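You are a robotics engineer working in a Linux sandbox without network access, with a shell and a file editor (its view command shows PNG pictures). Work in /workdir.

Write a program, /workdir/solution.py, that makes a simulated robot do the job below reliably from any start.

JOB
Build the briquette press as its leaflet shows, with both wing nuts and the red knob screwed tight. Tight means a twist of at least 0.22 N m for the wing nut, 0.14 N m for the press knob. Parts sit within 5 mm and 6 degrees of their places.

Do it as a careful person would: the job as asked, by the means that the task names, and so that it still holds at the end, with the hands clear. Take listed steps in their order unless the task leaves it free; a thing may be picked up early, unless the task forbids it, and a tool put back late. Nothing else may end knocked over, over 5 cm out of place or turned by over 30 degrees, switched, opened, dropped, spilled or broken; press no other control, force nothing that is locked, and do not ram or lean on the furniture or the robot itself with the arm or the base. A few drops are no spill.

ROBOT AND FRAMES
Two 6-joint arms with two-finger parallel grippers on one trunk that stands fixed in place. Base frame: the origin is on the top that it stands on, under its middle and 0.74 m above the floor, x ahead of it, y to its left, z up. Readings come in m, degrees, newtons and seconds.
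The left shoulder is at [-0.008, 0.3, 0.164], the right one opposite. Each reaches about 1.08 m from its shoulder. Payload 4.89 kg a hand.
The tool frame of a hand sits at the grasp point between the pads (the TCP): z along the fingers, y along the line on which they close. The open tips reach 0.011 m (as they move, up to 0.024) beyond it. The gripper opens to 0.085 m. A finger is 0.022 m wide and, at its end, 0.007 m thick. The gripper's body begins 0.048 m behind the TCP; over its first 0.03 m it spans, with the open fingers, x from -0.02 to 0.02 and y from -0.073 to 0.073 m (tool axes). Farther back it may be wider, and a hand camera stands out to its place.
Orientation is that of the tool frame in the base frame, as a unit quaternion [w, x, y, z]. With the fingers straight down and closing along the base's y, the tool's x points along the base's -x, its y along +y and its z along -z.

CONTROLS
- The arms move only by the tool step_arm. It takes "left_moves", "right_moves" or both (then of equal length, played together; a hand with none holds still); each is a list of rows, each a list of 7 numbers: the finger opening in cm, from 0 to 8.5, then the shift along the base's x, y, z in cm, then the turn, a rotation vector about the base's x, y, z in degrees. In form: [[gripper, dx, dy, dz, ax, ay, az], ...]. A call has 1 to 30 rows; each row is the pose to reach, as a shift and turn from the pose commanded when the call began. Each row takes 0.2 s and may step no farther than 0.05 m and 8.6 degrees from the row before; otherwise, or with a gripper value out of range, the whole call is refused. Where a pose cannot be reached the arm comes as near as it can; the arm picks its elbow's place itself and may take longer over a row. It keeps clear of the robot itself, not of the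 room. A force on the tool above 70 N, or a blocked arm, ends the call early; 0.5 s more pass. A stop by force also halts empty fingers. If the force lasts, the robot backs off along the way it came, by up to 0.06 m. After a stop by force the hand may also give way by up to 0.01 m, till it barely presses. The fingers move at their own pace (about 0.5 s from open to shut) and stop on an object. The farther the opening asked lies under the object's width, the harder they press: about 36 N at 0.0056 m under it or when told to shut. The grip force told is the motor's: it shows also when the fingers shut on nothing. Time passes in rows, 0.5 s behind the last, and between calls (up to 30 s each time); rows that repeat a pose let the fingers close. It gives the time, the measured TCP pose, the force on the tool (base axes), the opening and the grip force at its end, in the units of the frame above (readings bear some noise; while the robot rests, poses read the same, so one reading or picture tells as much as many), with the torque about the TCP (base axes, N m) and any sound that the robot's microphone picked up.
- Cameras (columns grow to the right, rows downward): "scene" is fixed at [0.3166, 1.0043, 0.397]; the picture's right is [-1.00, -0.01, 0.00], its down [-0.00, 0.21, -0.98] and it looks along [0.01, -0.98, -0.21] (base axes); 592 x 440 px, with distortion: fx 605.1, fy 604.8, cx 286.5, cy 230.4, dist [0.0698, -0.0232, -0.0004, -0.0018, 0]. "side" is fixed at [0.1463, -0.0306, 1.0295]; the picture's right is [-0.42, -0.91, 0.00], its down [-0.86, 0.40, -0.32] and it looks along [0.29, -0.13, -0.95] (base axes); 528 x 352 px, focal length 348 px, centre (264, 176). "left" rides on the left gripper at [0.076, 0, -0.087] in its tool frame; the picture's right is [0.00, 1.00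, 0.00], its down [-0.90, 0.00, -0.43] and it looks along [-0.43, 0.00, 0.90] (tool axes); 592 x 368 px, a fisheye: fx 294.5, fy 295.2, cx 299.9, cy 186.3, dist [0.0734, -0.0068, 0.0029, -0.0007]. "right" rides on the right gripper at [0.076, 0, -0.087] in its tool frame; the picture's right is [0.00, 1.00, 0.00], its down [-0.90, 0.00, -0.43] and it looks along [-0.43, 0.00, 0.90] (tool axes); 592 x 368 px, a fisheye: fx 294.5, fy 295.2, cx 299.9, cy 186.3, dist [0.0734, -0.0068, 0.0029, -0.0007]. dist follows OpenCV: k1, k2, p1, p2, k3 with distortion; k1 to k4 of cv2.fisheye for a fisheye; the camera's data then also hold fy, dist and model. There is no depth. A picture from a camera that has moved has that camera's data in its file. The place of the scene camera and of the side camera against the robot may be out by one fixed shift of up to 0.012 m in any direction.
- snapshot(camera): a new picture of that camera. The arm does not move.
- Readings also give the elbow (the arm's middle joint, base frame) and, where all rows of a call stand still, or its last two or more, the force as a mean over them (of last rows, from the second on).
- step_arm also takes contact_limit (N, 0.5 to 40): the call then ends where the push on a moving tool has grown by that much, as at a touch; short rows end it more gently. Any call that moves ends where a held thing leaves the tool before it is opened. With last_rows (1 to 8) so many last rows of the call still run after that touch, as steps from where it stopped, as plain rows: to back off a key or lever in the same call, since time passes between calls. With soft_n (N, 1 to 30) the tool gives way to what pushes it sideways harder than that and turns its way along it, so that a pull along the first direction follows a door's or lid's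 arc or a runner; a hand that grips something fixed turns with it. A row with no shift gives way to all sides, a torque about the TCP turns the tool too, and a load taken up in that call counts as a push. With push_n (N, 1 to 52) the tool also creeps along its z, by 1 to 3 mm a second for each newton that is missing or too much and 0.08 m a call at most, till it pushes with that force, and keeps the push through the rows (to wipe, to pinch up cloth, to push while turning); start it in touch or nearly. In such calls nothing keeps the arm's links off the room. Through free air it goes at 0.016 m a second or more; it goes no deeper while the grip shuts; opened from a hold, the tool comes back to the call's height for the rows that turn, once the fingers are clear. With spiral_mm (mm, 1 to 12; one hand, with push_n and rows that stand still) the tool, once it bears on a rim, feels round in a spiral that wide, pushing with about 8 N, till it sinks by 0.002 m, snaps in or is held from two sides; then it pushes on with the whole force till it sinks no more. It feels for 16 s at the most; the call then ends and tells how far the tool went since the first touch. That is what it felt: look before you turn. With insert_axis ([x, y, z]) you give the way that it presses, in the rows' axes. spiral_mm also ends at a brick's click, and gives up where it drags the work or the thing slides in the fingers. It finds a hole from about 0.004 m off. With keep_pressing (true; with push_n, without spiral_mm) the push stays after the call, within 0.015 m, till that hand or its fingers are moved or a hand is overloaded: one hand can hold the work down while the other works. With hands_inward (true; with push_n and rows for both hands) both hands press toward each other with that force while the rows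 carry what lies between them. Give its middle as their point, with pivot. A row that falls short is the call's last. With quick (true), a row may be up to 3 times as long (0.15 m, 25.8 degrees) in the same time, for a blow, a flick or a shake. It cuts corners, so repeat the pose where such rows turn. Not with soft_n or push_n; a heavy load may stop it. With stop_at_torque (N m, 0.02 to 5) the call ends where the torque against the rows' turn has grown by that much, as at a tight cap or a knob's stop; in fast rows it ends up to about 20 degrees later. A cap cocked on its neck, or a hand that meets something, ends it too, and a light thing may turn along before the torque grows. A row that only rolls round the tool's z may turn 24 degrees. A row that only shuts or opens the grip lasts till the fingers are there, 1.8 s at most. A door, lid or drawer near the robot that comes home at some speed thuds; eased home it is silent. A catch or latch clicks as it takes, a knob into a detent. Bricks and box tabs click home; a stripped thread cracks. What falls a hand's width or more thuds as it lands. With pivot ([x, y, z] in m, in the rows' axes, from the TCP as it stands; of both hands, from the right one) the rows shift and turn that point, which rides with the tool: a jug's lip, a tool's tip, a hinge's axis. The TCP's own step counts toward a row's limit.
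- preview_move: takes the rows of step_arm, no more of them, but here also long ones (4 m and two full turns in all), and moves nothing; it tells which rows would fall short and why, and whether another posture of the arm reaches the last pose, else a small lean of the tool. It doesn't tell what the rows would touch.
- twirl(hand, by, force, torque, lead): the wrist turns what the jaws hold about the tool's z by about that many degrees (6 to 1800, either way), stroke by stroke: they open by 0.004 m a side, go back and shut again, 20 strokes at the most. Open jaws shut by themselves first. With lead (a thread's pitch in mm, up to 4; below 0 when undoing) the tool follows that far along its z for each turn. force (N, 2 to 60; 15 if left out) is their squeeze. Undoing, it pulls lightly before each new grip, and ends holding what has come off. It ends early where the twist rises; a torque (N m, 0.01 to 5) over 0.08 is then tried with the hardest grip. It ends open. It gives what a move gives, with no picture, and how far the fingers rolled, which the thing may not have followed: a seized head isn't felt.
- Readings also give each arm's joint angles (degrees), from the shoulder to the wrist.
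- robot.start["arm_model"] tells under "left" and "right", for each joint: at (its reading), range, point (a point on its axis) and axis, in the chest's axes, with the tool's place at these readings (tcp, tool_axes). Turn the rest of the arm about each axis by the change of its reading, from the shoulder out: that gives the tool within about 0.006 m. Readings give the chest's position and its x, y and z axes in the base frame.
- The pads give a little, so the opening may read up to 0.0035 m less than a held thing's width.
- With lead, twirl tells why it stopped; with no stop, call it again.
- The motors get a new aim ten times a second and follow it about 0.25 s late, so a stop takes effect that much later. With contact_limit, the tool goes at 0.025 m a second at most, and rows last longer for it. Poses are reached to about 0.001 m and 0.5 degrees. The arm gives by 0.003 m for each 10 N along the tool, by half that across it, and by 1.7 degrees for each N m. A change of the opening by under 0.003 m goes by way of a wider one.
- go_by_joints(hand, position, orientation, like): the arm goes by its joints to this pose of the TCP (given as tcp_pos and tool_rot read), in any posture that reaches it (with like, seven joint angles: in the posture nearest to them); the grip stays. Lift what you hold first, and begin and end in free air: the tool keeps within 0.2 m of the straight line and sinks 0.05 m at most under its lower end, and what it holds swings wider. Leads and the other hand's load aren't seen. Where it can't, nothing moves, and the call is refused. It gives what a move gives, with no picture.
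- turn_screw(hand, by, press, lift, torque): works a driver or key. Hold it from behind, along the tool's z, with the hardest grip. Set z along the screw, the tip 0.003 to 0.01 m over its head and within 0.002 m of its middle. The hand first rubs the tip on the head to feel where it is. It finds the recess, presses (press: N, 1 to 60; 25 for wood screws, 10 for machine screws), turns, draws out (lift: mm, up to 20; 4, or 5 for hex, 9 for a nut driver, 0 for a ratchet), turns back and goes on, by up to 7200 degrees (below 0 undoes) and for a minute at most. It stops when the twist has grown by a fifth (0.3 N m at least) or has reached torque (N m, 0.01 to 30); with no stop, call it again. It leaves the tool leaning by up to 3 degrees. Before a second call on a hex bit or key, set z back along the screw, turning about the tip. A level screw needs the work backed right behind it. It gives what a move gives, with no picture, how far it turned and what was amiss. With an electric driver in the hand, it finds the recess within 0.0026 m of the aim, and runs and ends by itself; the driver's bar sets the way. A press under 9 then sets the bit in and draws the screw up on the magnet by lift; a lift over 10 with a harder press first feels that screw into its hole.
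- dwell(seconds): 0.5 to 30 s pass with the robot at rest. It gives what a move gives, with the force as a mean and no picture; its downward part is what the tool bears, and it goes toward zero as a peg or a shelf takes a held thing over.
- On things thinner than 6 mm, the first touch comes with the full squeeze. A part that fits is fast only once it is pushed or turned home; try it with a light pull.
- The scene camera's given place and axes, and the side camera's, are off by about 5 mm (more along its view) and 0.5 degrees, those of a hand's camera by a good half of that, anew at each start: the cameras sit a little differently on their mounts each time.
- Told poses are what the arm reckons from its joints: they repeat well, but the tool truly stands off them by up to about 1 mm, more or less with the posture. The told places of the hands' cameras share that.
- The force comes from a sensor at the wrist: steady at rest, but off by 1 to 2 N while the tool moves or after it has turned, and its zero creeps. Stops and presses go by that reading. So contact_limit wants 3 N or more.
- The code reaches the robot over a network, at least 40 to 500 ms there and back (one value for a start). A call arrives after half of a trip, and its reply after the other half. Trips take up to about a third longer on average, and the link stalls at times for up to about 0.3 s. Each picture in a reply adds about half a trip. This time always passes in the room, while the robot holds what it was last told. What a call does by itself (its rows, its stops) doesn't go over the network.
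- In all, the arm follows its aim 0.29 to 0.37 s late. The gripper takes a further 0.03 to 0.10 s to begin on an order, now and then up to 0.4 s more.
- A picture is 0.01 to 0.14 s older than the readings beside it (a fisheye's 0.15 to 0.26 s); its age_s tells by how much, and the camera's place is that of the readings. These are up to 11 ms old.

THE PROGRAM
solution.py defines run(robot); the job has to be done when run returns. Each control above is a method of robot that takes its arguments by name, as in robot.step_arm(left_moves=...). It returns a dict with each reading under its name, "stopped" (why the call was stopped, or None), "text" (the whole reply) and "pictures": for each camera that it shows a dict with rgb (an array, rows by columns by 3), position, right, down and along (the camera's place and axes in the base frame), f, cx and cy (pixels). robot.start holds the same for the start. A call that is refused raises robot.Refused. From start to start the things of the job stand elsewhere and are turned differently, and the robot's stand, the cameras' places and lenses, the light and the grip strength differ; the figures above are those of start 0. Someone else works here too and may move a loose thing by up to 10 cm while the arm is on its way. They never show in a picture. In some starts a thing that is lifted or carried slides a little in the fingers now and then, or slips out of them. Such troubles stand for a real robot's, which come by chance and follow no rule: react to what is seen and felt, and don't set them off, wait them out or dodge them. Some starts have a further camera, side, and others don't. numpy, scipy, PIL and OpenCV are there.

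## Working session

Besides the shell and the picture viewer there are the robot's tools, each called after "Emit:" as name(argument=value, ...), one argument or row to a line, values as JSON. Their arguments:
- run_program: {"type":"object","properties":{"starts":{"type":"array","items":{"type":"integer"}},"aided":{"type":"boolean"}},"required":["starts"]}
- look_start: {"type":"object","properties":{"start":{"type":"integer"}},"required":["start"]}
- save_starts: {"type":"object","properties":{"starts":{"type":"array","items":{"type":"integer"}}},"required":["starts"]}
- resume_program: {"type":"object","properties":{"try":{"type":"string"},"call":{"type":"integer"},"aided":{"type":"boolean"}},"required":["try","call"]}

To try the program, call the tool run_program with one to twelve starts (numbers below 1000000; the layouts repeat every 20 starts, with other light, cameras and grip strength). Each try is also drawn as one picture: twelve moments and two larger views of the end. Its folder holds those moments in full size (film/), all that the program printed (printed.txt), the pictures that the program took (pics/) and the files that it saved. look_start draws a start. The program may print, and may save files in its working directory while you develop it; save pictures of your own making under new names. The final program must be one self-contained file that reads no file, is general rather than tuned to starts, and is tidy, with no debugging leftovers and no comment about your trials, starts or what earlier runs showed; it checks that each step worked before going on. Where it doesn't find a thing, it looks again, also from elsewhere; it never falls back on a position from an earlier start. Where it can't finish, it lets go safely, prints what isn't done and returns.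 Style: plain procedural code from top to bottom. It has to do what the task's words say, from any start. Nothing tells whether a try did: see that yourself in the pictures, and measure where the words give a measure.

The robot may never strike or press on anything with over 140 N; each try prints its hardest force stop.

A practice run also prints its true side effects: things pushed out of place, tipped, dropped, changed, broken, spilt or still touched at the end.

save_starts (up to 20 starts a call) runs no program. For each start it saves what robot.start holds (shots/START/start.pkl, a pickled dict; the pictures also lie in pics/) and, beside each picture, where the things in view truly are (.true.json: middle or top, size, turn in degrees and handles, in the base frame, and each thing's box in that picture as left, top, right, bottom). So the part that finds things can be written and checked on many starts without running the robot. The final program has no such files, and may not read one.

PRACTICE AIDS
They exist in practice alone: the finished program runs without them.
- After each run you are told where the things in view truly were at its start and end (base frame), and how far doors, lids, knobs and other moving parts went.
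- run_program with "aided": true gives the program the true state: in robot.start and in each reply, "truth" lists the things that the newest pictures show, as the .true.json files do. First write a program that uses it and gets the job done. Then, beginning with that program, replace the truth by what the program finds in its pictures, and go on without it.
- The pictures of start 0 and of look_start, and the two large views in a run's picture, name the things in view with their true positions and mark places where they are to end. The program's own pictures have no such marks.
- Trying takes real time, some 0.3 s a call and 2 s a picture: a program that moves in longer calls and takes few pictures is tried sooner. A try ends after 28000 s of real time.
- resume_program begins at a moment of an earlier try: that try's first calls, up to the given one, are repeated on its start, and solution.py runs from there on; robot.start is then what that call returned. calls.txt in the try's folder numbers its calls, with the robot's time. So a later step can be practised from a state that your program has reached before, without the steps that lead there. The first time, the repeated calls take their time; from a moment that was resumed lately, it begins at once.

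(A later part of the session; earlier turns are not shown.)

```bash
cd /workdir && cat src/1_geometry.py src/2_seeing.py
```

```text
"""Builds the briquette press in the order of its leaflet.

The hand cameras find the parts by colour and outline. Each part is looked at again before it
is gripped, while it is held over its place, and after it has been let go.
Poses are 4 x 4 matrices in the base frame. Lengths are in metres and angles in degrees;
the shape tables alone are in millimetres.
"""
from itertools import islice, product

import cv2
import numpy as np
from numpy.linalg import inv, norm
from scipy.ndimage import maximum_filter1d
from scipy.spatial import cKDTree
from scipy.spatial.transform import Rotation

MM = 0.001
UP = np.array([0.0, 0.0, 1.0])


# ---------------------------------------------------------------- poses

def shift(x=0.0, y=0.0, z=0.0):
    pose = np.eye(4)
    pose[:3, 3] = x, y, z
    return pose


def turn(x=0.0, y=0.0, z=0.0):
    """The turn by a rotation vector."""
    pose = np.eye(4)
    pose[:3, :3] = cv2.Rodrigues(np.radians([x, y, z]).astype(float))[0]
    return pose


def turn_about(point, vector):
    return shift(*point) @ turn(*vector) @ shift(*-np.asarray(point))


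def turn_between(first, second):
    """The rotation vector that takes the first pose to the second."""
    return Rotation.from_matrix(second[:3, :3] @ first[:3, :3].T).as_rotvec(degrees=True)


def apply(pose, points):
    return np.asarray(points) @ pose[:3, :3].T + pose[:3, 3]


def wrap(angle):
    return (angle + 180) % 360 - 180


def lean_of(direction):
    """The rotation vector that takes the vertical to this direction."""
    axis = np.cross(UP, direction)
    return axis / max(norm(axis), 1e-9) * np.degrees(np.arctan2(norm(axis), direction[2]))


def tilt_of(pose):
    return np.degrees(np.arccos(np.clip(pose[2, 2], -1, 1)))


def yaw_of(pose):
    """The turn about the vertical that is left when the pose's lean is taken out."""
    level = turn(*-lean_of(pose[:3, 2])) @ pose
    return np.degrees(np.arctan2(level[1, 0], level[0, 0]))


# ---------------------------------------------------------------- solids

def circle(centre, radius, spacing):
    """Points on a level circle, and its tangents there."""
    angles = np.linspace(0, 2 * np.pi, max(12, int(2 * np.pi * radius / spacing)), endpoint=False)
    outward = np.c_[np.cos(angles), np.sin(angles), 0 * angles]
    return centre + radius * outward, np.cross(UP, outward)


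def segment(start, end, spacing):
    """Points inside a straight edge, and its tangents there."""
    along = np.subtract(end, start)
    count = max(2, int(norm(along) / spacing))
    shares = (np.arange(count)[:, None] + 1) / (count + 1)
    return start + shares * along, np.tile(along / norm(along), (count, 1))


def cylinder(radius, bottom, top, x=0, rims=(True, True)):
    """An upright cylinder; rims tells whether its lower and upper rim show as edges."""
    radius, bottom, top, x = radius * MM, bottom * MM, top * MM, x * MM
    levels = np.linspace(bottom, top, 2 + int((top - bottom) / 0.008))
    return {"radius": radius, "x": x, "axis": 2, "span": (bottom, top),
            "planes": np.array([[0, 0, -1, -bottom], [0, 0, 1, top]]),
            "edges": [circle([x, 0, z], radius, 0.003) for z, shows in zip((bottom, top), rims) if shows],
            "skin": np.vstack([circle([x, 0, z], radius, 0.008)[0] for z in levels])}


def prism(corners, half_width, y=0):
    """A convex outline in x and z, drawn out along y."""
    corners = np.array(corners) * MM
    span = (y - half_width) * MM, (y + half_width) * MM
    planes, edges, skin = [[0, -1, 0, -span[0]], [0, 1, 0, span[1]]], [], []
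    for first, second in zip(corners, np.roll(corners, -1, axis=0)):
        normal = np.array([second[1] - first[1], first[0] - second[0]]) / norm(second - first)
        normal *= np.sign(normal @ (first - corners.mean(axis=0)))
        planes.append([normal[0], 0, normal[1], normal @ first])
        edges.append(segment([first[0], span[0], first[1]], [first[0], span[1], first[1]], 0.004))
        edges += [segment([first[0], side, first[1]], [second[0], side, second[1]], 0.005) for side in span]
        skin += [[x, side, z]
                 for x, z in np.linspace(first, second, 1 + int(norm(second - first) / 0.007), endpoint=False)
                 for side in np.linspace(*span, 2 + min(int(half_width / 4), 10))]
    return {"axis": 1, "span": span, "planes": np.array(planes), "edges": edges, "skin": np.array(skin)}


def box(half_length, half_width, bottom, top, x=0, y=0):
    left, right = x - half_length, x + half_length
    return prism([(left, bottom), (right, bottom), (right, top), (left, top)], half_width, y)


def mirrored(corners, half_width):
    return [prism([(side * x, z) for x, z in corners], half_width) for side in (1, -1)]


def distance_to_solids(solids, points):
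    """Signed distance of points, given in the solids' own frame."""
    nearest = np.full(points.shape[:-1], np.inf)
    for solid in solids:
        if "radius" in solid:
            across = np.hypot(points[..., 0] - solid["x"], points[..., 1]) - solid["radius"]
        else:
            across = (points @ solid["planes"][2:, :3].T - solid["planes"][2:, 3]).max(axis=-1)
        coordinate = points[..., solid["axis"]]
        along = np.maximum(solid["span"][0] - coordinate, coordinate - solid["span"][1])
        outside = np.hypot(np.maximum(across, 0), np.maximum(along, 0))
        nearest = np.minimum(nearest, outside + np.minimum(np.maximum(across, along), 0))
    return nearest


def blocks_sight(solid, points, eye):
    """Which of the lines from the points to the eye pass through the solid."""
    graze = 0.0003
    rays = eye - points
    rates = rays @ solid["planes"][:, :3].T + 1e-12
    crossings = (solid["planes"][:, 3] - graze - points @ solid["planes"][:, :3].T) / rates
    enter = np.where(rates < 0, crossings, 0).max(axis=1, initial=0)
    leave = np.where(rates > 0, crossings, 1).min(axis=1, initial=1)
    if "radius" in solid:
        offsets = points[:, :2] - [solid["x"], 0]
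        squares = (rays[:, :2] ** 2).sum(axis=1) + 1e-12
        closest = -(offsets * rays[:, :2]).sum(axis=1) / squares
        excess = ((offsets ** 2).sum(axis=1) - (solid["radius"] - graze) ** 2) / squares
        half_chord = np.sqrt(np.maximum(closest ** 2 - excess, 0))
        enter, leave = np.maximum(enter, closest - half_chord), np.minimum(leave, closest + half_chord)
    return enter < leave


def is_inside(form, points):
    inside = distance_to_solids(form["solids"], points) < 0
    for x, radius, _, dark in form["holes"]:
        if not dark:
            inside &= np.hypot(points[..., 0] - x * MM, points[..., 1]) > radius * MM
    return inside


def shape(solids, colour=None, holes=()):
    """Solids with what is needed to see and avoid them. A hole is (x, radius, z, dark inside)."""
    skin = np.vstack([solid["skin"] for solid in solids])
    low, high = skin.min(axis=0), skin.max(axis=0)
    form = {"solids": solids, "colour": colour, "holes": holes, "skin": skin,
            "round": all("radius" in solid for solid in solids),
            "middle": (low + high) / 2, "reach": norm(high - low) / 2}
    if colour:
        axes = [np.linspace(a + 1.5 * MM, b - 1.5 * MM, 9) for a, b in zip(low, high)]
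        grid = np.stack(np.meshgrid(*axes), axis=-1).reshape(-1, 3)
        form["core"] = grid[is_inside(form, grid)]
    return form


# Each shape stands on its origin, with its length along x.
BORES = (-64, 0, 64)
POSTS = (-114, 114)
SLOTS = (-44, 0, 44)
WING = [(7.5, 3.3), (15.8, 6.4), (21, 15.5), (20.8, 23.5), (17.2, 26.1), (11.8, 24.3), (7.2, 13)]
LEAFLET = [(4, 68), (220, 68), (220, 350), (150, 350)]
SHAPES = {
    "base": shape([box(135, 42, 0, 24)] + [cylinder(9, 24, 89, x) for x in POSTS]
                  + [cylinder(3.9, 89, 108, x) for x in POSTS], "green", [(x, 5.5, 24, True) for x in BORES]),
    "pin": shape([cylinder(5, 4, 96, rims=(True, False)), cylinder(3, 0, 100, rims=(False, True))], "grey"),
    "disc": shape([cylinder(17.9, 1.6, 13.7), cylinder(16, 0, 14.4, rims=(False, False)),
                   cylinder(16.1, 16, 16.2, rims=(False, True))], "white", [(0, 5.6, z, True) for z in (0, 14.4)]),
    "pipe": shape([cylinder(20.5, 0, 75, rims=(True, False))], "grey", [(0, 18.6, z, True) for z in (0, 75)]),
    "plate": shape([box(132, 29, 0, 10)], "blue",
                   [(x, 21.7, 10, False) for x in BORES] + [(x, 5, 10, False) for x in POSTS]),
    "nut": shape([cylinder(9, 0, 13.8)] + mirrored(WING, 2.4), "brass", [(0, 4.1, z, True) for z in (0, 13.8)]),
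    "plunger": shape([cylinder(17, 0, 100), cylinder(6, 100, 108, rims=(True, False)),
                      cylinder(3.5, 108, 112, rims=(False, False))], "beech", [(0, 5.6, 0, True)]),
    "bar": shape([box(88, 18, 0, 22), cylinder(3.9, 22, 31)], "mahogany"),
    "knob": shape([cylinder(11, 0, 18), cylinder(21, 18, 30), cylinder(15, 30, 35.5, rims=(False, False)),
                   cylinder(8, 35.5, 39, rims=(False, False))], "red", [(0, 4.1, 0, True)]),
    "rack": shape([box(65, 22, 0, 35)], "pine"),
    "rest": shape([box(92, 7, 0, 12)] + [box(6, 38, 0, 12, x) for x in (-92, 92)]),
    "shelf": shape([box(110, 800, 54, 68, x=110), {**prism(LEAFLET, 800), "edges": []}]),
}
# The rolls and spins in which a part can rest. Each but the first can be turned into an earlier one in one grip.
STANCES = {"pin": [(0, 0), (90, 0)], "disc": [(0, 0), (90, 0)], "pipe": [(0, 0), (90, 0)], "plate": [(0, 0)],
           "nut": [(0, 0), (90, 0), (117, 0), (180, 0)], "plunger": [(0, 0), (90, 0)],
           "bar": [(0, 0), (90, 90), (90, 0), (180, 0), (149, 0)], "knob": [(0, 0), (90, 0), (180, 0)]}
# The leaflet's steps: the part, its places along the base, the heights of its foot where it is
# seated and where it first meets the assembly (all in mm), and the loose part that it goes onto.
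STEPS = [("pin", BORES, 4, 24, None), ("disc", BORES, 24, 104, "pin"), ("pipe", BORES, 24, 104, None),
         ("plate", (0,), 89, 108, None), ("nut", POSTS, 99, 108, None), ("plunger", BORES, 40, 104, "pin"),
         ("bar", (0,), 140, 152, "plunger"), ("knob", (0,), 162, 171, "bar")]
SEATS = [{"kind": kind, "pose": shift(x * MM, 0, foot * MM), "entry": entry * MM, "onto": onto}
         for kind, places, foot, entry, onto in STEPS for x in places]


def distance_to(thing, points):
    return distance_to_solids(thing["shape"]["solids"], apply(inv(thing["pose"]), points))


def middle_of(thing):
    return apply(thing["pose"], thing["shape"]["middle"])


def top_of(thing):
    return apply(thing["pose"], 2 * thing["shape"]["middle"])


def skin_of(thing):
    return apply(thing["pose"], thing["shape"]["skin"])


def new_thing(kind, pose):
    return {"kind": kind, "shape": SHAPES[kind], "pose": pose, "seat": None}


def resting(kind, roll, spin):
    """The pose of a part that rests on the bench, spun about its own axis and then rolled about x."""
    pose = turn(x=roll) @ turn(z=spin) @ shift(z=-SHAPES[kind]["middle"][2])
    return shift(z=-apply(pose, SHAPES[kind]["skin"])[:, 2].min()) @ pose


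def move_all(things, motion):
    for thing in things:
        thing["pose"] = motion @ thing["pose"]


def of_kind(things, kind):
    return [thing for thing in things if thing["kind"] == kind]


def without(things, *left_out):
    return [thing for thing in things if not any(thing is other for other in left_out)]


def shelf_edge(things):
    return of_kind(things, "shelf")[0]["pose"][0, 3]


# ---------------------------------------------------------------- the hand's own shape

DOWN = turn(y=180)
HAND_FRAME = DOWN @ turn(z=90)
HAND_SHAPES = {}
FINGER_SOLIDS = 8


def tip_length(opening):
    """How far the fingertips reach beyond the TCP: they swing forward as they close."""
    return np.sqrt(0.057 ** 2 - (opening / 2 - 0.0052) ** 2) - 0.0323


def hand_at(tool, opening):
    """The gripper and its camera, as a thing."""
    gap = round(opening / MM)
    if gap not in HAND_SHAPES:
        pad, tip = gap / 2, -tip_length(gap * MM) / MM
        HAND_SHAPES[gap] = shape(
            mirrored([(pad, tip), (pad + 7.5, tip), (pad + 7.5, tip + 38), (pad, tip + 38)], 11)
            + mirrored([(pad + 7, tip + 8), (pad + 14, tip + 18), (pad + 17, tip + 40), (pad + 7, tip + 40)], 8)
            + mirrored([(pad + 1, tip + 39), (pad + 14, tip + 37), (pad + 31, tip + 45), (pad / 5 + 64, 70),
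                        (pad / 5 + 62, 92), (7, 80)], 14)
            + mirrored([(pad + 1, tip + 41), (pad + 13, tip + 38), (pad + 15, tip + 48), (20, 80), (7, 76)], 19.5)
            + [box(30, 20, 48, 78), cylinder(44, 76, 150), box(25, 32, 78, 125, y=72)])
    return {"kind": "hand", "shape": HAND_SHAPES[gap], "pose": tool @ HAND_FRAME}


# ---------------------------------------------------------------- pictures

# Ranges of hue, saturation and lightness, as logarithms relative to the bench's own colour.
COLOURS = {
    "bench": ((-0.09, 0.08), (-0.22, 0.25), (-1.5, 1.0)),
    "green": ((0.5, 9.0), (-9.0, -0.2), (-2.0, 2.0)),
    "blue": ((-0.6, 0.4), (-9.0, -0.95), (-2.0, 2.0)),
    "red": ((-9.0, -0.55), (-0.3, 9.0), (-3.0, 2.0)),
    "brass": ((0.33, 9.0), (-0.15, 9.0), (-2.0, 2.0)),
    "beech": ((0.06, 0.33), (0.08, 0.7), (-1.5, 1.0)),
    "pine": ((0.05, 0.3), (-0.25, 0.3), (-1.0, 1.0)),
    "mahogany": ((-0.5, -0.09), (0.05, 0.9), (-2.0, 0.5)),
    "grey": ((-0.25, 0.25), (-0.95, -0.15), (-3.0, 2.0)),
    "white": ((-0.2, 0.2), (-0.9, -0.25), (0.2, 2.0)),
}
# The share of a part's outline that usually shows as edges, where that is less than most of it.
USUAL_EDGES = {"pin": 0.6, "nut": 0.55, "plunger": 0.7}
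UNLIKELY, LIKELY, SURE = 0.25, 0.6, 0.85


def make_view(picture, mount, hand):
    """A hand camera's picture with its colours put relative to the bench."""
    rgb = picture["rgb"].astype(np.float32) + 4
    red, green, blue = cv2.split(np.log(cv2.GaussianBlur(rgb, (0, 0), 0.8)))
    warm, yellow = red - green, green - blue
    wood = (warm > 0.13) & (warm < 0.45) & (yellow > 0.15) & (yellow < 0.55) & (green > np.log(45))
    if wood.sum() < 500:
        wood[:] = True
    bench = [np.median(channel[wood]) for channel in (warm, yellow, green)]
    warm, yellow = warm - bench[0], yellow - bench[1]
    rgb /= np.exp([bench[2] + bench[0], bench[2], bench[2] - bench[1]])
    detail = rgb @ np.float32([[1 / 3, 1.5, 0], [1 / 3, -1.5, 1.5], [1 / 3, 0, -1.5]])
    detail = np.dstack([cv2.GaussianBlur(detail[..., k], (0, 0), blur) for k, blur in enumerate((0.6, 1.0, 1.0))])
    told = shift(*picture["position"])
    axes = np.column_stack([picture["right"], picture["down"], picture["along"]])
    told[:3, :3] = Rotation.from_matrix(axes).as_matrix()
    view = {"told": told, "camera": told @ mount, "hand": hand, "dist": picture["dist"],
            "focal": np.array([picture["f"], picture["fy"]]),
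            "centre": np.array([picture["cx"], picture["cy"]]) - 0.5,
            "tones": np.dstack([yellow - 1.15 * warm, yellow + warm, green - bench[2]]),
            "detail": detail, "masks": {}, "levels": {}}
< truncated lines 327-471 >
...for view in views:
            view["camera"] = view["camera"] @ nudge(steps[-1] * camera_play)


def edge_shares(thing, views, others, motions, upright=1.0):
    """For each small motion of a thing, the share of its outline that then lies along edges.
    What runs up and down the picture counts with the weight upright."""
    total, count = np.zeros(len(motions)), 2
    for view in views:
        points, tangents, _ = outline(thing, view, others)
        if len(points):
            every = 1 + len(points) * len(motions) * len(views) // 200000
            moved = points[::every] @ motions[:, :3, :3].transpose(0, 2, 1) + motions[:, None, :3, 3]
            pixels, normals = project(view, moved), picture_normals(view, points, tangents)[1][::every]
            weights = every * normals ** 2 @ [upright, 1]
            normals *= max(1.2, MM * view["focal"][0] / norm(middle_of(thing) - view["camera"][:3, 3]))
            across, along = [norm(sample(view["detail"], pixels + step) - sample(view["detail"], pixels - step), axis=2)
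                             for step in (normals, normals[:, ::-1] * [1, -1])]
            total += np.clip((across - 2 * along - 0.015) / 0.05, 0, 1) @ weights
            count += weights.sum()
    return total / count


def slides(thing, span, turns, axes=np.eye(4)):
    """Motions of a thing in the x-y plane of the axes, with so many steps of turn about their z."""
    pivot = shift(*middle_of(thing) - axes[:3, 3]) @ axes
    angles = np.arange(-turns, turns + 1) * np.degrees(0.0018 / thing["shape"]["reach"])
    if thing["shape"]["round"] and abs(thing["pose"][:3, 2] @ axes[:3, 2]) > 0.99:
        angles, span = [0], 2 * span
    steps = np.arange(-span, span + 1e-6, 0.0015)
    shifts = np.array([shift(x, y) for x, y in product(steps, steps)])
    return pivot @ np.vstack([shifts @ turn(z=angle) for angle in angles]) @ inv(pivot)


def best_slide(thing, views, others):
    """The small motion on the bench that brings the thing's outline onto the most edges."""
    motions = slides(thing, 0.009, 3)
    travelled = norm((motions @ thing["pose"])[:, :3, 3] - thing["pose"][:3, 3], axis=1)
    return motions[(edge_shares(thing, views, others, motions) - 10 * travelled / len(views)).argmax()]


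def times_seen(thing, views, others):
    """In how many of the views a thing should show, counting one that shows half of it as half."""
    core = apply(thing["pose"], thing["shape"]["core"])
    return sum(in_sight(view, core, without(others, thing)).mean() for view in views)


def colour_share(thing, views, others):
    """The share of a thing's visible body that has its colour."""
    coloured = []
    core = apply(thing["pose"], thing["shape"]["core"])
    for view in views:
        pixels = project(view, core[in_sight(view, core, without(others, thing))]).round().astype(int)
        coloured += list(colour_mask(view, thing["shape"]["colour"])[pixels[:, 1], pixels[:, 0]])
    return sum(coloured) / (len(coloured) + 2)


def edge_share(thing, views, others, upright=1.0):
    return edge_shares(thing, views, others, np.eye(4)[None], upright)[0]


def likeness(thing, views, others, enough_colour=0.22):
    """How well the pictures agree that the thing is where it is thought to be; about 1 if it is.
    Little of its own colour is asked for, since the metal parts mirror what is around them."""
    edges = edge_share(thing, views, others) / USUAL_EDGES.get(thing["kind"], 0.8)
    return edges * min(1, colour_share(thing, views, others) / enough_colour)


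def pin_down(thing, views, others):
    """Corrects the pose of a thing that is within a centimetre of it; tells whether it is there."""
    thing["pose"] = best_slide(thing, views, others) @ thing["pose"]
    fit([[thing]], views, others)
    return likeness(thing, views, others) > LIKELY


# ---------------------------------------------------------------- searching the bench

CELL = 0.003
AREA = np.stack(np.meshgrid(np.arange(0.0, 0.66, CELL), np.arange(-0.58, 0.36, CELL), indexing="ij"), axis=-1)
LEVELS = np.arange(0.005, 0.22, 0.008)


def area_at(height):
    return np.dstack([AREA, np.full(AREA.shape[:2], height)])


def colour_votes(views, colour, height):
    """For each cell of the area, the share of the views that see this colour at this height."""
    votes, voters = 0, 0.3
    for view in views:
        if height not in view["levels"]:
            pixels = project(view, area_at(height)).astype(np.float32)
            view["levels"][height] = pixels, in_frame(view, pixels) & (sample(view["open"], pixels) > 0.5)
        pixels, valid = view["levels"][height]
        votes, voters = votes + valid * sample(colour_mask(view, colour), pixels), voters + valid
    return (votes / voters).astype(np.float32)


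def candidates(kind, views, height, others):
    """Poses of a part that stands at this height, the likeliest first: its colour fills it and ends around it."""
    form, stance = SHAPES[kind], shift(z=height)
    yaws = np.arange(0, 1 if form["round"] else 180, 4 if form["reach"] > 0.065 else 10)
    heights = apply(stance, form["core"])[:, 2]
    levels = LEVELS[(LEVELS > heights.min() - MM) & (LEVELS < heights.max() + MM)][::-1]
    levels = levels[::1 + len(levels) // 6]
    votes = [colour_votes(views, form["colour"], level) ** 2 for level in levels]
    half = int(form["reach"] / CELL) + 5
    offsets = CELL * np.arange(-half, half + 1)
    grid = np.stack(np.meshgrid(offsets, offsets, levels, indexing="ij"), axis=-1)
    weights = levels - levels.min() + 0.02
    scores = []
    for yaw in yaws:
        local = apply(inv(turn(z=yaw) @ stance), grid)
        inside = weights * is_inside(form, local)
        around = weights * (abs(distance_to_solids(form["solids"], local) - 0.007) < 0.005)
        kernel = inside / (inside.sum() + 1e-9) - around / around.sum()
        scores.append(sum(cv2.filter2D(vote, -1, kernel[..., k], borderType=cv2.BORDER_REPLICATE)
                          for k, vote in enumerate(votes)))
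    score, best_yaw = np.max(scores, axis=0), np.argmax(scores, axis=0)
    for shelf in of_kind(others, "shelf"):
        score[distance_to(shelf, area_at(0.07)) < 0] *= 0.3
    for clutter in of_kind(others, "clutter"):
        score[cKDTree(skin_of(clutter)[:, :2]).query(AREA, distance_upper_bound=0.01)[0] < 0.01] *= 0.3
    while score.max() > 0.08:
        cell = np.unravel_index(score.argmax(), score.shape)
        yield shift(*AREA[cell]) @ turn(z=yaws[best_yaw[cell]]) @ stance
        score[norm(AREA - AREA[cell], axis=2) < max(0.02, form["reach"] / 3)] = 0


def overlaps(thing, others):
    core = apply(thing["pose"], thing["shape"]["core"])
    return any(is_inside(other["shape"], apply(inv(other["pose"]), core)).mean() > 0.3 for other in others)


def find(kind, count, views, others, heights=(0,)):
    """Up to count parts of a kind that stand at one of these heights, apart from the things already known."""
    rated = []
    for height in heights:
        guesses = (new_thing(kind, pose) for pose in candidates(kind, views, height, others))
        for thing in islice((guess for guess in guesses if not overlaps(guess, others)), 30):
            sure = [other for rating, other in rated if rating > SURE]
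            if len(sure) == count:
                return sure
            if pin_down(thing, views, others + sure) and not overlaps(thing, sure):
                rated.append((likeness(thing, views, others + sure, enough_colour=0.5), thing))
    found = []
    for rating, thing in sorted(rated, key=lambda entry: -entry[0]):
        if rating > LIKELY and len(found) < count and not overlaps(thing, others + found):
            found.append(thing)
    return found


def find_shelf(views):
    """The shelf behind the parts, sought just before the leaflet that stands on it."""
    paper = (colour_votes(views, "white", 0.068) > 0.55).astype(np.uint8)
    paper = cv2.morphologyEx(paper, cv2.MORPH_OPEN, np.ones((1, 25), np.uint8))
    columns = np.flatnonzero(paper.any(axis=0))
    if len(columns) < 60:
        return []
    shelf = new_thing("shelf", shift(np.median(AREA[paper.argmax(axis=0)[columns], columns, 0]) - 0.01))
    shifts = np.array([shift(x * MM) for x in range(-9, 10)])
    move_all([shelf], shifts[edge_shares(shelf, views, [], shifts).argmax()])
    return [shelf]


def find_clutter(views, things):
    """Where no view shows bare bench and no known thing stands, something low is taken to lie."""
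    covered = cv2.morphologyEx((colour_votes(views, "bench", LEVELS[0]) < 0.1).astype(np.uint8),
                               cv2.MORPH_OPEN, np.ones((3, 3), np.uint8))
    heights = np.minimum(0.04, 2.5 * CELL * cv2.distanceTransform(covered, cv2.DIST_L2, 3))
    tops = np.dstack([AREA, heights])[::2, ::2][covered[::2, ::2] > 0]
    for thing in things:
        tops = tops[distance_to(thing, tops * [1, 1, 0] + 0.012 * UP) > 0.012]
    tops = tops[sum(in_sight(view, tops * [1, 1, 0], things) for view in views) >= 2]
    skin = np.vstack([tops, tops * [1, 1, 0.3]])
    form = {"solids": [], "colour": None, "holes": (), "skin": skin, "middle": np.zeros(3), "reach": 1}
    return {"kind": "clutter", "shape": form, "pose": np.eye(4), "seat": None}


# ---------------------------------------------------------------- finding what has fallen

def stray_colour(view, colour, things):
    """A picture that is high in small patches of a colour that no known thing accounts for, and
    low where a part of that colour would show if it were there."""
    covered, known, littered = np.zeros((3, *view["open"].shape), np.float32)
    for thing in things:
        for solid in thing["shape"]["solids"] if thing["shape"]["colour"] else ():
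            hull = cv2.convexHull(project(view, apply(thing["pose"], solid["skin"])).round().astype(np.int32))
            cv2.fillConvexPoly(known if thing["shape"]["colour"] == colour else covered, hull, 1)
    shelf_top = area_at(0.068)[AREA[..., 0] > shelf_edge(things)]
    pixels = project(view, np.vstack([shelf_top, skin_of(of_kind(things, "clutter")[0])]))
    littered[tuple(pixels[in_frame(view, pixels)].astype(int).T[::-1])] = 0.8
    unknown = view["open"] * (1 - cv2.dilate(known, np.ones((5, 5), np.uint8)))
    mask = colour_mask(view, colour)
    stray = mask * (1 - cv2.dilate(littered, np.ones((11, 11), np.uint8))) - (1 - mask) * (1 - 0.6 * covered)
    stray = cv2.GaussianBlur(unknown * stray, (0, 0), 1.5) - cv2.blur(unknown * mask, (101, 101))
    return np.pad(stray[1:-1, 1:-1], 1)


def support(views, points):
    """For each view, its stray colour at these points."""
    return np.array([sample(view["stray"], project(view, points)) for view in views])


def fill_patches(form, views, poses, play, chance):
    """Shuffles poses of a shape's middle about till it covers as much stray colour as it can; gives the best few."""
    body = form["core"][chance.choice(len(form["core"]), 60)] - form["middle"]
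    breadth, scores = inv(np.cov(body.T)), np.full(len(poses), -np.inf)
    for size, kept in ((4, 150), (2, 50), (0.7, 8)):
        for _ in range(25):
            steps = size * play * chance.normal(size=(len(poses), 6)) * chance.random((len(poses), 1))
            tried = poses.copy()
            tried[:, :3, :3] = Rotation.from_rotvec(steps[:, 3:], degrees=True).as_matrix() @ poses[:, :3, :3]
            tried[:, :3, 3] += steps[:, :3]
            points = body @ tried[:, :3, :3].transpose(0, 2, 1)
            tried[:, 2, 3] = np.maximum(tried[:, 2, 3], 1.5 * MM - points[..., 2].min(axis=1))
            eyes = np.array([view["camera"][:3, 3] - tried[:, :3, 3] for view in views])
            eyes = np.einsum("vpi,pij->vpj", eyes, tried[:, :3, :3])
            areas = np.sqrt((eyes @ breadth * eyes).sum(axis=2)) / norm(eyes, axis=2)
            rated = (areas * support(views, points + tried[:, None, :3, 3]).mean(axis=2)).sum(axis=0)
            better = rated > scores
            poses[better], scores[better] = tried[better], rated[better]
        order = np.argsort(-scores)
        cells = np.c_[poses[:, :3, 3] / 0.012, 3 * poses[:, :3, 2], 3 * poses[:, :3, 0] * (not form["round"])].round()
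        best = order[np.sort(np.unique(cells[order], axis=0, return_index=True)[1])[:kept]]
        poses, scores = poses[best], scores[best]
    return poses @ shift(*-form["middle"])


def evidence(part, views, things):
    """How much of a part's outline lies closely on edges, less how much does not."""
    total = 0
    for view in views:
        points, offsets, contrast, _ = match_edges(part, view, things, 3)
        if len(points):
            _, cells, crowds = np.unique(project(view, points) // 4, axis=0, return_inverse=True, return_counts=True)
            total += (np.clip(contrast / 0.06, 0, 1) * np.exp(-offsets ** 2) - 0.35) @ (1 / crowds[cells.ravel()])
    return total * min(1, colour_share(part, views, things) / 0.5) * (not overlaps(part, things))


def settle(kind, pose, play, views, things):
    """A part fitted to the views from this pose on, and laid on the bench if it is close to it."""
    part = new_thing(kind, pose)
    fit([[part]], views, things, play, (7, 5, 3, 2))
    lowest = skin_of(part)[:, 2].min()
    if lowest < 0.004:
        move_all([part], shift(z=-lowest))
        play = play * [1, 1, 0, 0.2, 0.2, 1]
    fit([[part]], views, things, play, (3, 2))
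    return {**part, "evidence": evidence(part, views, things) * (1 if play[3] else 1.15)}


def likeliest(guesses):
    return max(guesses, key=lambda guess: guess["evidence"])


def find_fallen(kind, views, things):
    """A part that is not among the known things, at any height and slant, as a list."""
    form, chance = SHAPES[kind], np.random.default_rng(len(views))
    views = [{**view, "stray": stray_colour(view, form["colour"], things)} for view in views]
    spots = np.vstack([area_at(level)[::2, ::2] for level in LEVELS])
    weights = np.maximum(support(views, spots).sum(axis=0, dtype=float).ravel(), 0.01) ** 4
    spots = chance.choice(spots.reshape(-1, 3), 600, p=weights / weights.sum())
    finalists = [settle(kind, part["pose"], STANDING, views, things) for part in find(kind, 1, views, things)]
    for (roll, spin), play in product(STANCES[kind], (LEVEL, ASKEW)):
        poses = np.array([shift(*spot) @ turn(z=chance.uniform(0, 360)) for spot in spots]) @ turn(x=roll) @ turn(z=spin)
        poses = [*fill_patches(form, views, poses, play, chance), *(part["pose"] for part in finalists[-1:] if play[3])]
        guesses = [settle(kind, pose, play, views, things) for pose in poses]
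        for step in 0.7 * play * chance.normal(size=(8, 6)):
            best = likeliest(guesses)
            kick = shift(*step[:3]) @ turn_about(middle_of(best), step[3:])
            guesses.append(settle(kind, kick @ best["pose"], play, views, things))
        finalists.append(likeliest(guesses))
    part = likeliest(finalists)
    return [part] if part["evidence"] > 8 and likeness(part, views, things) > LIKELY else []
```

```bash
cd /workdir && sed -n 40,192p src/2_seeing.py; cat src/3_room.py
```

```text
            "focal": np.array([picture["f"], picture["fy"]]),
            "centre": np.array([picture["cx"], picture["cy"]]) - 0.5,
            "tones": np.dstack([yellow - 1.15 * warm, yellow + warm, green - bench[2]]),
            "detail": detail, "masks": {}, "levels": {}}
    beside_fingers = np.ones(green.shape, np.float32)
    for solid in hand["shape"]["solids"][:FINGER_SOLIDS]:
        pixels = project(view, apply(hand["pose"], solid["skin"]))
        cv2.fillConvexPoly(beside_fingers, cv2.convexHull(pixels.astype(np.int32)), 0)
    view["open"] = cv2.erode(beside_fingers, np.ones((21, 21), np.uint8))
    return view


def project(view, points):
    local = (points - view["camera"][:3, 3]) @ view["camera"][:3, :3]
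    off_axis = np.hypot(local[..., 0], local[..., 1]) + 1e-12
    angle = np.arctan2(off_axis, local[..., 2])
    bent = angle * np.polyval([*view["dist"][3::-1], 1], angle * angle)
    return view["centre"] + view["focal"] * local[..., :2] * (bent / off_axis)[..., None]


def in_frame(view, pixels):
    height, width = view["tones"].shape[:2]
    return (pixels[..., 0] > 3) & (pixels[..., 0] < width - 4) & (pixels[..., 1] > 3) & (pixels[..., 1] < height - 4)


def sample(image, pixels, method=cv2.INTER_LINEAR):
    return cv2.remap(image, pixels.astype(np.float32), None, method, borderMode=cv2.BORDER_REPLICATE)


def colour_mask(view, colour):
    if colour not in view["masks"]:
        low, high = np.array(COLOURS[colour]).T
        view["masks"][colour] = ((view["tones"] > low) & (view["tones"] < high)).all(axis=2).astype(np.float32)
    return view["masks"][colour]


def in_sight(view, points, things):
    """Which points lie in the picture with neither the fingers nor one of the things before them."""
    eye = view["camera"][:3, 3]
    seen = in_frame(view, project(view, points))
    rays = (points - eye) / norm(points - eye, axis=1, keepdims=True)
    for thing in [view["hand"]] + things:
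        offset = middle_of(thing) - eye
        close = np.flatnonzero(seen & (offset @ offset - (rays @ offset) ** 2 < thing["shape"]["reach"] ** 2))
        if len(close):
            to_thing = inv(thing["pose"])
            local, local_eye = apply(to_thing, points[close]), apply(to_thing, eye)
            for solid in thing["shape"]["solids"][:FINGER_SOLIDS]:
                seen[close] &= ~blocks_sight(solid, local, local_eye)
    return seen


# ---------------------------------------------------------------- fitting outlines

def outline(thing, view, others):
    """The visible edge points of a thing, their tangents, and which of them bound a dark hole."""
    eye = apply(inv(thing["pose"]), view["camera"][:3, 3])
    edges = []
    for solid in thing["shape"]["solids"]:
        edges += [(*edge, False) for edge in solid["edges"]]
        bottom, top = solid["span"]
        if "radius" in solid and top - bottom > 0.006:
            bearing = np.arctan2(eye[1], eye[0] - solid["x"])
            spread = np.arccos(min(1, solid["radius"] / np.hypot(eye[1], eye[0] - solid["x"])))
            for angle in (bearing - spread, bearing + spread) if spread else ():
                x, y = solid["x"] + solid["radius"] * np.cos(angle), solid["radius"] * np.sin(angle)
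                edges.append((*segment([x, y, bottom], [x, y, top], 0.004), False))
    for x, radius, z, dark in thing["shape"]["holes"]:
        edges.append((*circle([x * MM, 0, z * MM], radius * MM, 0.003), dark))
    points = apply(thing["pose"], np.vstack([edge[0] for edge in edges]))
    tangents = np.vstack([edge[1] for edge in edges]) @ thing["pose"][:3, :3].T
    dark = np.concatenate([np.full(len(edge[0]), edge[2]) for edge in edges])
    seen = in_sight(view, points, [thing] + without(others, thing))
    return points[seen], tangents[seen], dark[seen]


def picture_normals(view, points, tangents):
    pixels = project(view, points)
    along = project(view, points + 1e-4 * tangents) - pixels
    along /= norm(along, axis=-1, keepdims=True) + 1e-12
    return pixels, along[..., ::-1] * [1, -1]


def match_edges(thing, view, others, reach):
    """Seeks the picture's edge within reach pixels of each point of the outline.

    Gives the points, how many pixels off the edges lie, how strong they are, and by how many
    pixels each point moves towards its edge per metre along x, y and z.
    """
    points, tangents, dark = outline(thing, view, others)
    if not len(points):
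        return points, np.zeros(0), np.zeros(0), points
    pixels, normals = picture_normals(view, points, tangents)
    steps = np.arange(-reach - 1, reach + 1.01, 0.5)
    lines = pixels[:, None] + normals[:, None] * steps[:, None]
    aside = (normals[:, ::-1] * [1, -1])[:, None]
    profiles = np.mean([sample(view["detail"], lines + k * aside, cv2.INTER_CUBIC) for k in (-1.2, 0, 1.2)], axis=0)
    slopes, steps = profiles[:, 2:] - profiles[:, :-2], steps[2:-2]
    contrast = norm(slopes, axis=2)
    contrast[dark] *= slopes[dark][..., 0] < 0
    before, here, after = contrast[:, :-2], contrast[:, 1:-1], contrast[:, 2:]
    peaks = here * ((here >= before) & (here > after))
    best = np.arange(len(points)), np.argmax(np.sqrt(peaks) * np.exp(-0.7 * (steps / reach) ** 2), axis=1)
    between = (before[best] - after[best]) / (before[best] - 2 * here[best] + after[best] - 1e-9)
    gains = [((project(view, points + step) - pixels) * normals).sum(axis=1) for step in 1e-4 * np.eye(3)]
    return points, steps[best[1]] + 0.25 * np.clip(between, -1, 1), peaks[best], np.column_stack(gains) / 1e-4


def motion_gains(points, gains, pose):
    """Pixels moved per metre along, and per degree about, the axes of the pose."""
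    turning = np.radians(np.cross(points - pose[:3, 3], gains))
    return np.hstack([gains @ pose[:3, :3], turning @ pose[:3, :3]])


def nudge(motion):
    return shift(*motion[:3]) @ turn(*motion[3:])


# How far a fit may be expected to move a thing: along x, y, z, then about x, y, z.
STANDING = np.array([0.003, 0.003, 0, 0, 0, 3])
SWAYING = np.array([0.001, 0.001, 0, 1, 1, 0])
LEVEL = np.array([0.005, 0.005, 0.005, 0, 0, 10])
ASKEW = np.array([0.005, 0.005, 0.005, 10, 10, 10])
FIXED = np.zeros(6)
CAMERA_PLAY = np.array([0.001, 0.001, 0.001, 0.1, 0.1, 0.1])


def fit(groups, views, others, play=STANDING, reaches=(4, 3, 2), axes=np.eye(4), camera_play=FIXED):
    """Moves each group of things as one, and if asked the camera on its mount, till the
    outlines lie on the pictures' edges."""
    motions = np.zeros((len(groups) + 1, 6))
    everything = sum(groups, []) + without(others, *sum(groups, []))
    for reach in reaches:
        normal_matrix, pull = np.eye(motions.size), -motions.ravel()
        pivots = [shift(*middle_of(group[0]) - axes[:3, 3]) @ axes for group in groups]
        for index, group in enumerate(groups):
            columns = np.r_[6 * index:6 * index + 6, motions.size - 6:motions.size]
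            for thing, view in product(group, views):
                points, offsets, contrast, gains = match_edges(thing, view, everything, reach)
                weights = np.clip(contrast / 0.05, 0, 1) ** 2 / (1 + (3 * offsets / reach) ** 2)
                rows = np.hstack([motion_gains(points, gains, pivots[index]) * play,
                                  -motion_gains(points, gains, view["camera"]) * camera_play])
                normal_matrix[np.ix_(columns, columns)] += rows.T @ (rows * weights[:, None])
                pull[columns] += rows.T @ (weights * offsets)
        steps = np.linalg.solve(normal_matrix, pull).reshape(-1, 6)
        motions += steps
        for group, pivot, step in zip(groups, pivots, steps):
            move_all(group, pivot @ nudge(step * play) @ inv(pivot))
        for view in views:
            view["camera"] = view["camera"] @ nudge(steps[-1] * camera_play)


def edge_shares(thing, views, others, motions, upright=1.0):


# ---------------------------------------------------------------- room to move

UPPER_ARM, FOREARM, WRIST_LINK, TOOL_LENGTH = 0.425, 0.392, 0.1, 0.242
MOST_ROLL = 170
TRUNK = np.array([[0, 0, 0.04, 0.065], [0, 0.04, 0.12, 0.05], [0, -0.04, 0.12, 0.05]])
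CARRYING_ROOM = 0.012
# How far a part may slide down in the fingers without leaving them.
SLIDE = 0.03


def posture(hand, tool):
    """How the arm stands for this tool pose: whether it reaches it, its wrist's roll, and its
    links before and behind the elbow as balls (x, y, z, radius)."""
    root, offset = hand["root"], hand["offset"]
    wrist = apply(tool, [0, 0, -TOOL_LENGTH])
    x, y, _ = wrist - root
    heading = np.arctan2(y, x) - np.arcsin(np.clip(offset / np.hypot(x, y), -1, 1))
    ahead = np.array([np.cos(heading), np.sin(heading), 0])
    aside = np.cross(UP, ahead)
    outward = np.cross(tool[:3, 2], aside)
    outward /= norm(outward) + 1e-9
    bend = wrist - WRIST_LINK * outward
    out, high = (bend - root) @ ahead, (bend - root)[2]
    span = np.clip(np.hypot(out, high), 0.135, 0.8)
    pitch = np.arctan2(high, out) + np.arccos((UPPER_ARM ** 2 + span ** 2 - FOREARM ** 2) / (2 * UPPER_ARM * span))
    elbow = root + UPPER_ARM * (np.cos(pitch) * ahead + np.sin(pitch) * UP)
    aside *= offset
    near_links = [(root - 0.15 * UP, root, 0.075), (root, root + 1.15 * aside, 0.066),
                  (root + aside, elbow + aside, 0.046)]
    far_links = [(elbow, bend - aside, 0.04), (bend - 1.2 * aside, bend, 0.05),
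                 (bend - 0.02 * outward, wrist, 0.05), (wrist, wrist + 0.06 * tool[:3, 2], 0.042)]
    near, far = [np.vstack([np.linspace([*start, radius], [*end, radius], 2 + int(norm(end - start) / 0.03))
                            for start, end, radius in links]) for links in (near_links, far_links)]
    roll = np.degrees(np.arctan2(np.cross(outward, tool[:3, 0]) @ tool[:3, 2], -outward @ tool[:3, 0]))
    reaches = out > 0.06 and 0.135 < span < 0.8 and abs(roll) < MOST_ROLL
    return {"reaches": reaches, "roll": roll, "near": near, "far": far}


def roll_at(hand, tool):
    return posture(hand, tool)["roll"]


def gap(mover, things, most=0.03):
    """The least distance between one thing and the others, counted up to most."""
    middle, reach = middle_of(mover), mover["shape"]["reach"] + most
    for thing in things:
        if thing["kind"] == "shelf":
            most = min(most, distance_to(thing, skin_of(mover)).min())
        elif norm(middle_of(thing) - middle) < reach + thing["shape"]["reach"]:
            skin = skin_of(thing)
            most = distance_to(mover, skin[norm(skin - middle, axis=1) < reach]).min(initial=most)
    return most


def gap_to_links(thing, balls):
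    return (distance_to(thing, balls[:, :3]) - balls[:, 3]).min() - 0.01


def room_at(hand, tool, opening, things, load=None):
    """The room left around the arm, the hand and what it holds; below zero where they collide."""
    arm = posture(hand, tool)
    if not arm["reaches"]:
        return -1
    movers = [hand_at(tool, opening)]
    if load:
        movers += [{**load["part"], "pose": shift(z=-drop) @ tool @ inv(load["grasp"])}
                   for drop in (0, SLIDE - CARRYING_ROOM)]
    behind_pads = np.vstack([solid["skin"] for solid in movers[0]["shape"]["solids"][4:]])
    gaps = [apply(movers[0]["pose"], behind_pads)[:, 2].min(), (arm["far"][:, 2] - arm["far"][:, 3]).min() - 0.04]
    gaps += [skin_of(mover)[:, 2].min() + 0.005 for mover in movers[2:]]
    body = hand["body"]
    gaps += [min(gap(mover, things), gap_to_links(mover, np.vstack([arm["near"], body]))) for mover in movers]
    gaps.append((norm(arm["far"][:, None, :3] - body[:, :3], axis=2) - arm["far"][:, 3:] - body[:, 3]).min() - 0.01)
    lowest_link = gaps[1] + 0.01
    return min(gaps + [gap_to_links(thing, arm["far"]) for thing in things
                       if middle_of(thing)[2] + thing["shape"]["reach"] > lowest_link])


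def backed_off(tool, distance=0.045):
    return tool @ shift(z=-distance)


def room_on_way(hand, tool, opening, things):
    """The least room on the way to a tool pose: down from above, and at last along the fingers."""
    room = np.inf
    for pose in (tool, backed_off(tool, 0.02), backed_off(tool), shift(z=0.035) @ backed_off(tool)):
        room = min(room, room_at(hand, pose, opening, things))
        if room < 0:
            break
    return room


def glide(hand, start, end, stride=0.04, swing=8.0):
    """Poses on the straight way between two tool poses, turning the way that the wrist can."""
    leans = [lean_of(-pose[:3, 2]) for pose in (start, end)]
    yaw = yaw_of(start @ DOWN)
    change = wrap(yaw_of(end @ DOWN) - yaw)
    change += 360 * round((roll_at(hand, end) - roll_at(hand, start) - change) / 360)
    count = 1 + int(max(norm(end[:3, 3] - start[:3, 3]) / stride, (abs(change) + norm(leans[1] - leans[0])) / swing))
    return [shift(*start[:3, 3] + share * (end[:3, 3] - start[:3, 3]))
            @ turn(*leans[0] + share * (leans[1] - leans[0])) @ turn(z=yaw + share * change) @ DOWN
            for share in np.arange(1, count + 1) / count]


def raised_to(tool, height):
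    return shift(z=max(0, height - tool[2, 3])) @ tool


def route(hand, goal, things):
    """The corners of a way for a load that rises once, and no sooner or higher than it must."""
    start = hand["tool"]
    lowest = min(start[2, 3] + SLIDE, goal[2, 3])
    ends = [shift(z=lowest - pose[2, 3]) @ pose for pose in (start, goal)]
    track = ends[:1] + glide(hand, *ends, stride=0.02)
    heights = []
    for tool in track:
        rooms = {}
        for height in np.arange(lowest, lowest + 0.3, 0.015):
            rooms[height] = room_at(hand, raised_to(tool, height), hand["width"], things, hand["load"])
            if rooms[height] > CARRYING_ROOM:
                break
        heights.append(max(rooms, key=lambda height: rooms[height] - 0.02 * height))
    heights = maximum_filter1d(heights, 3)
    heights = np.minimum(np.maximum.accumulate(heights), np.maximum.accumulate(np.maximum(heights, goal[2, 3])[::-1])[::-1])
    bends = [0, *np.flatnonzero(abs(np.diff(heights, 2)) > MM) + 1, -1]
    return [raised_to(track[index], heights[index]) for index in bends] + [goal]
```

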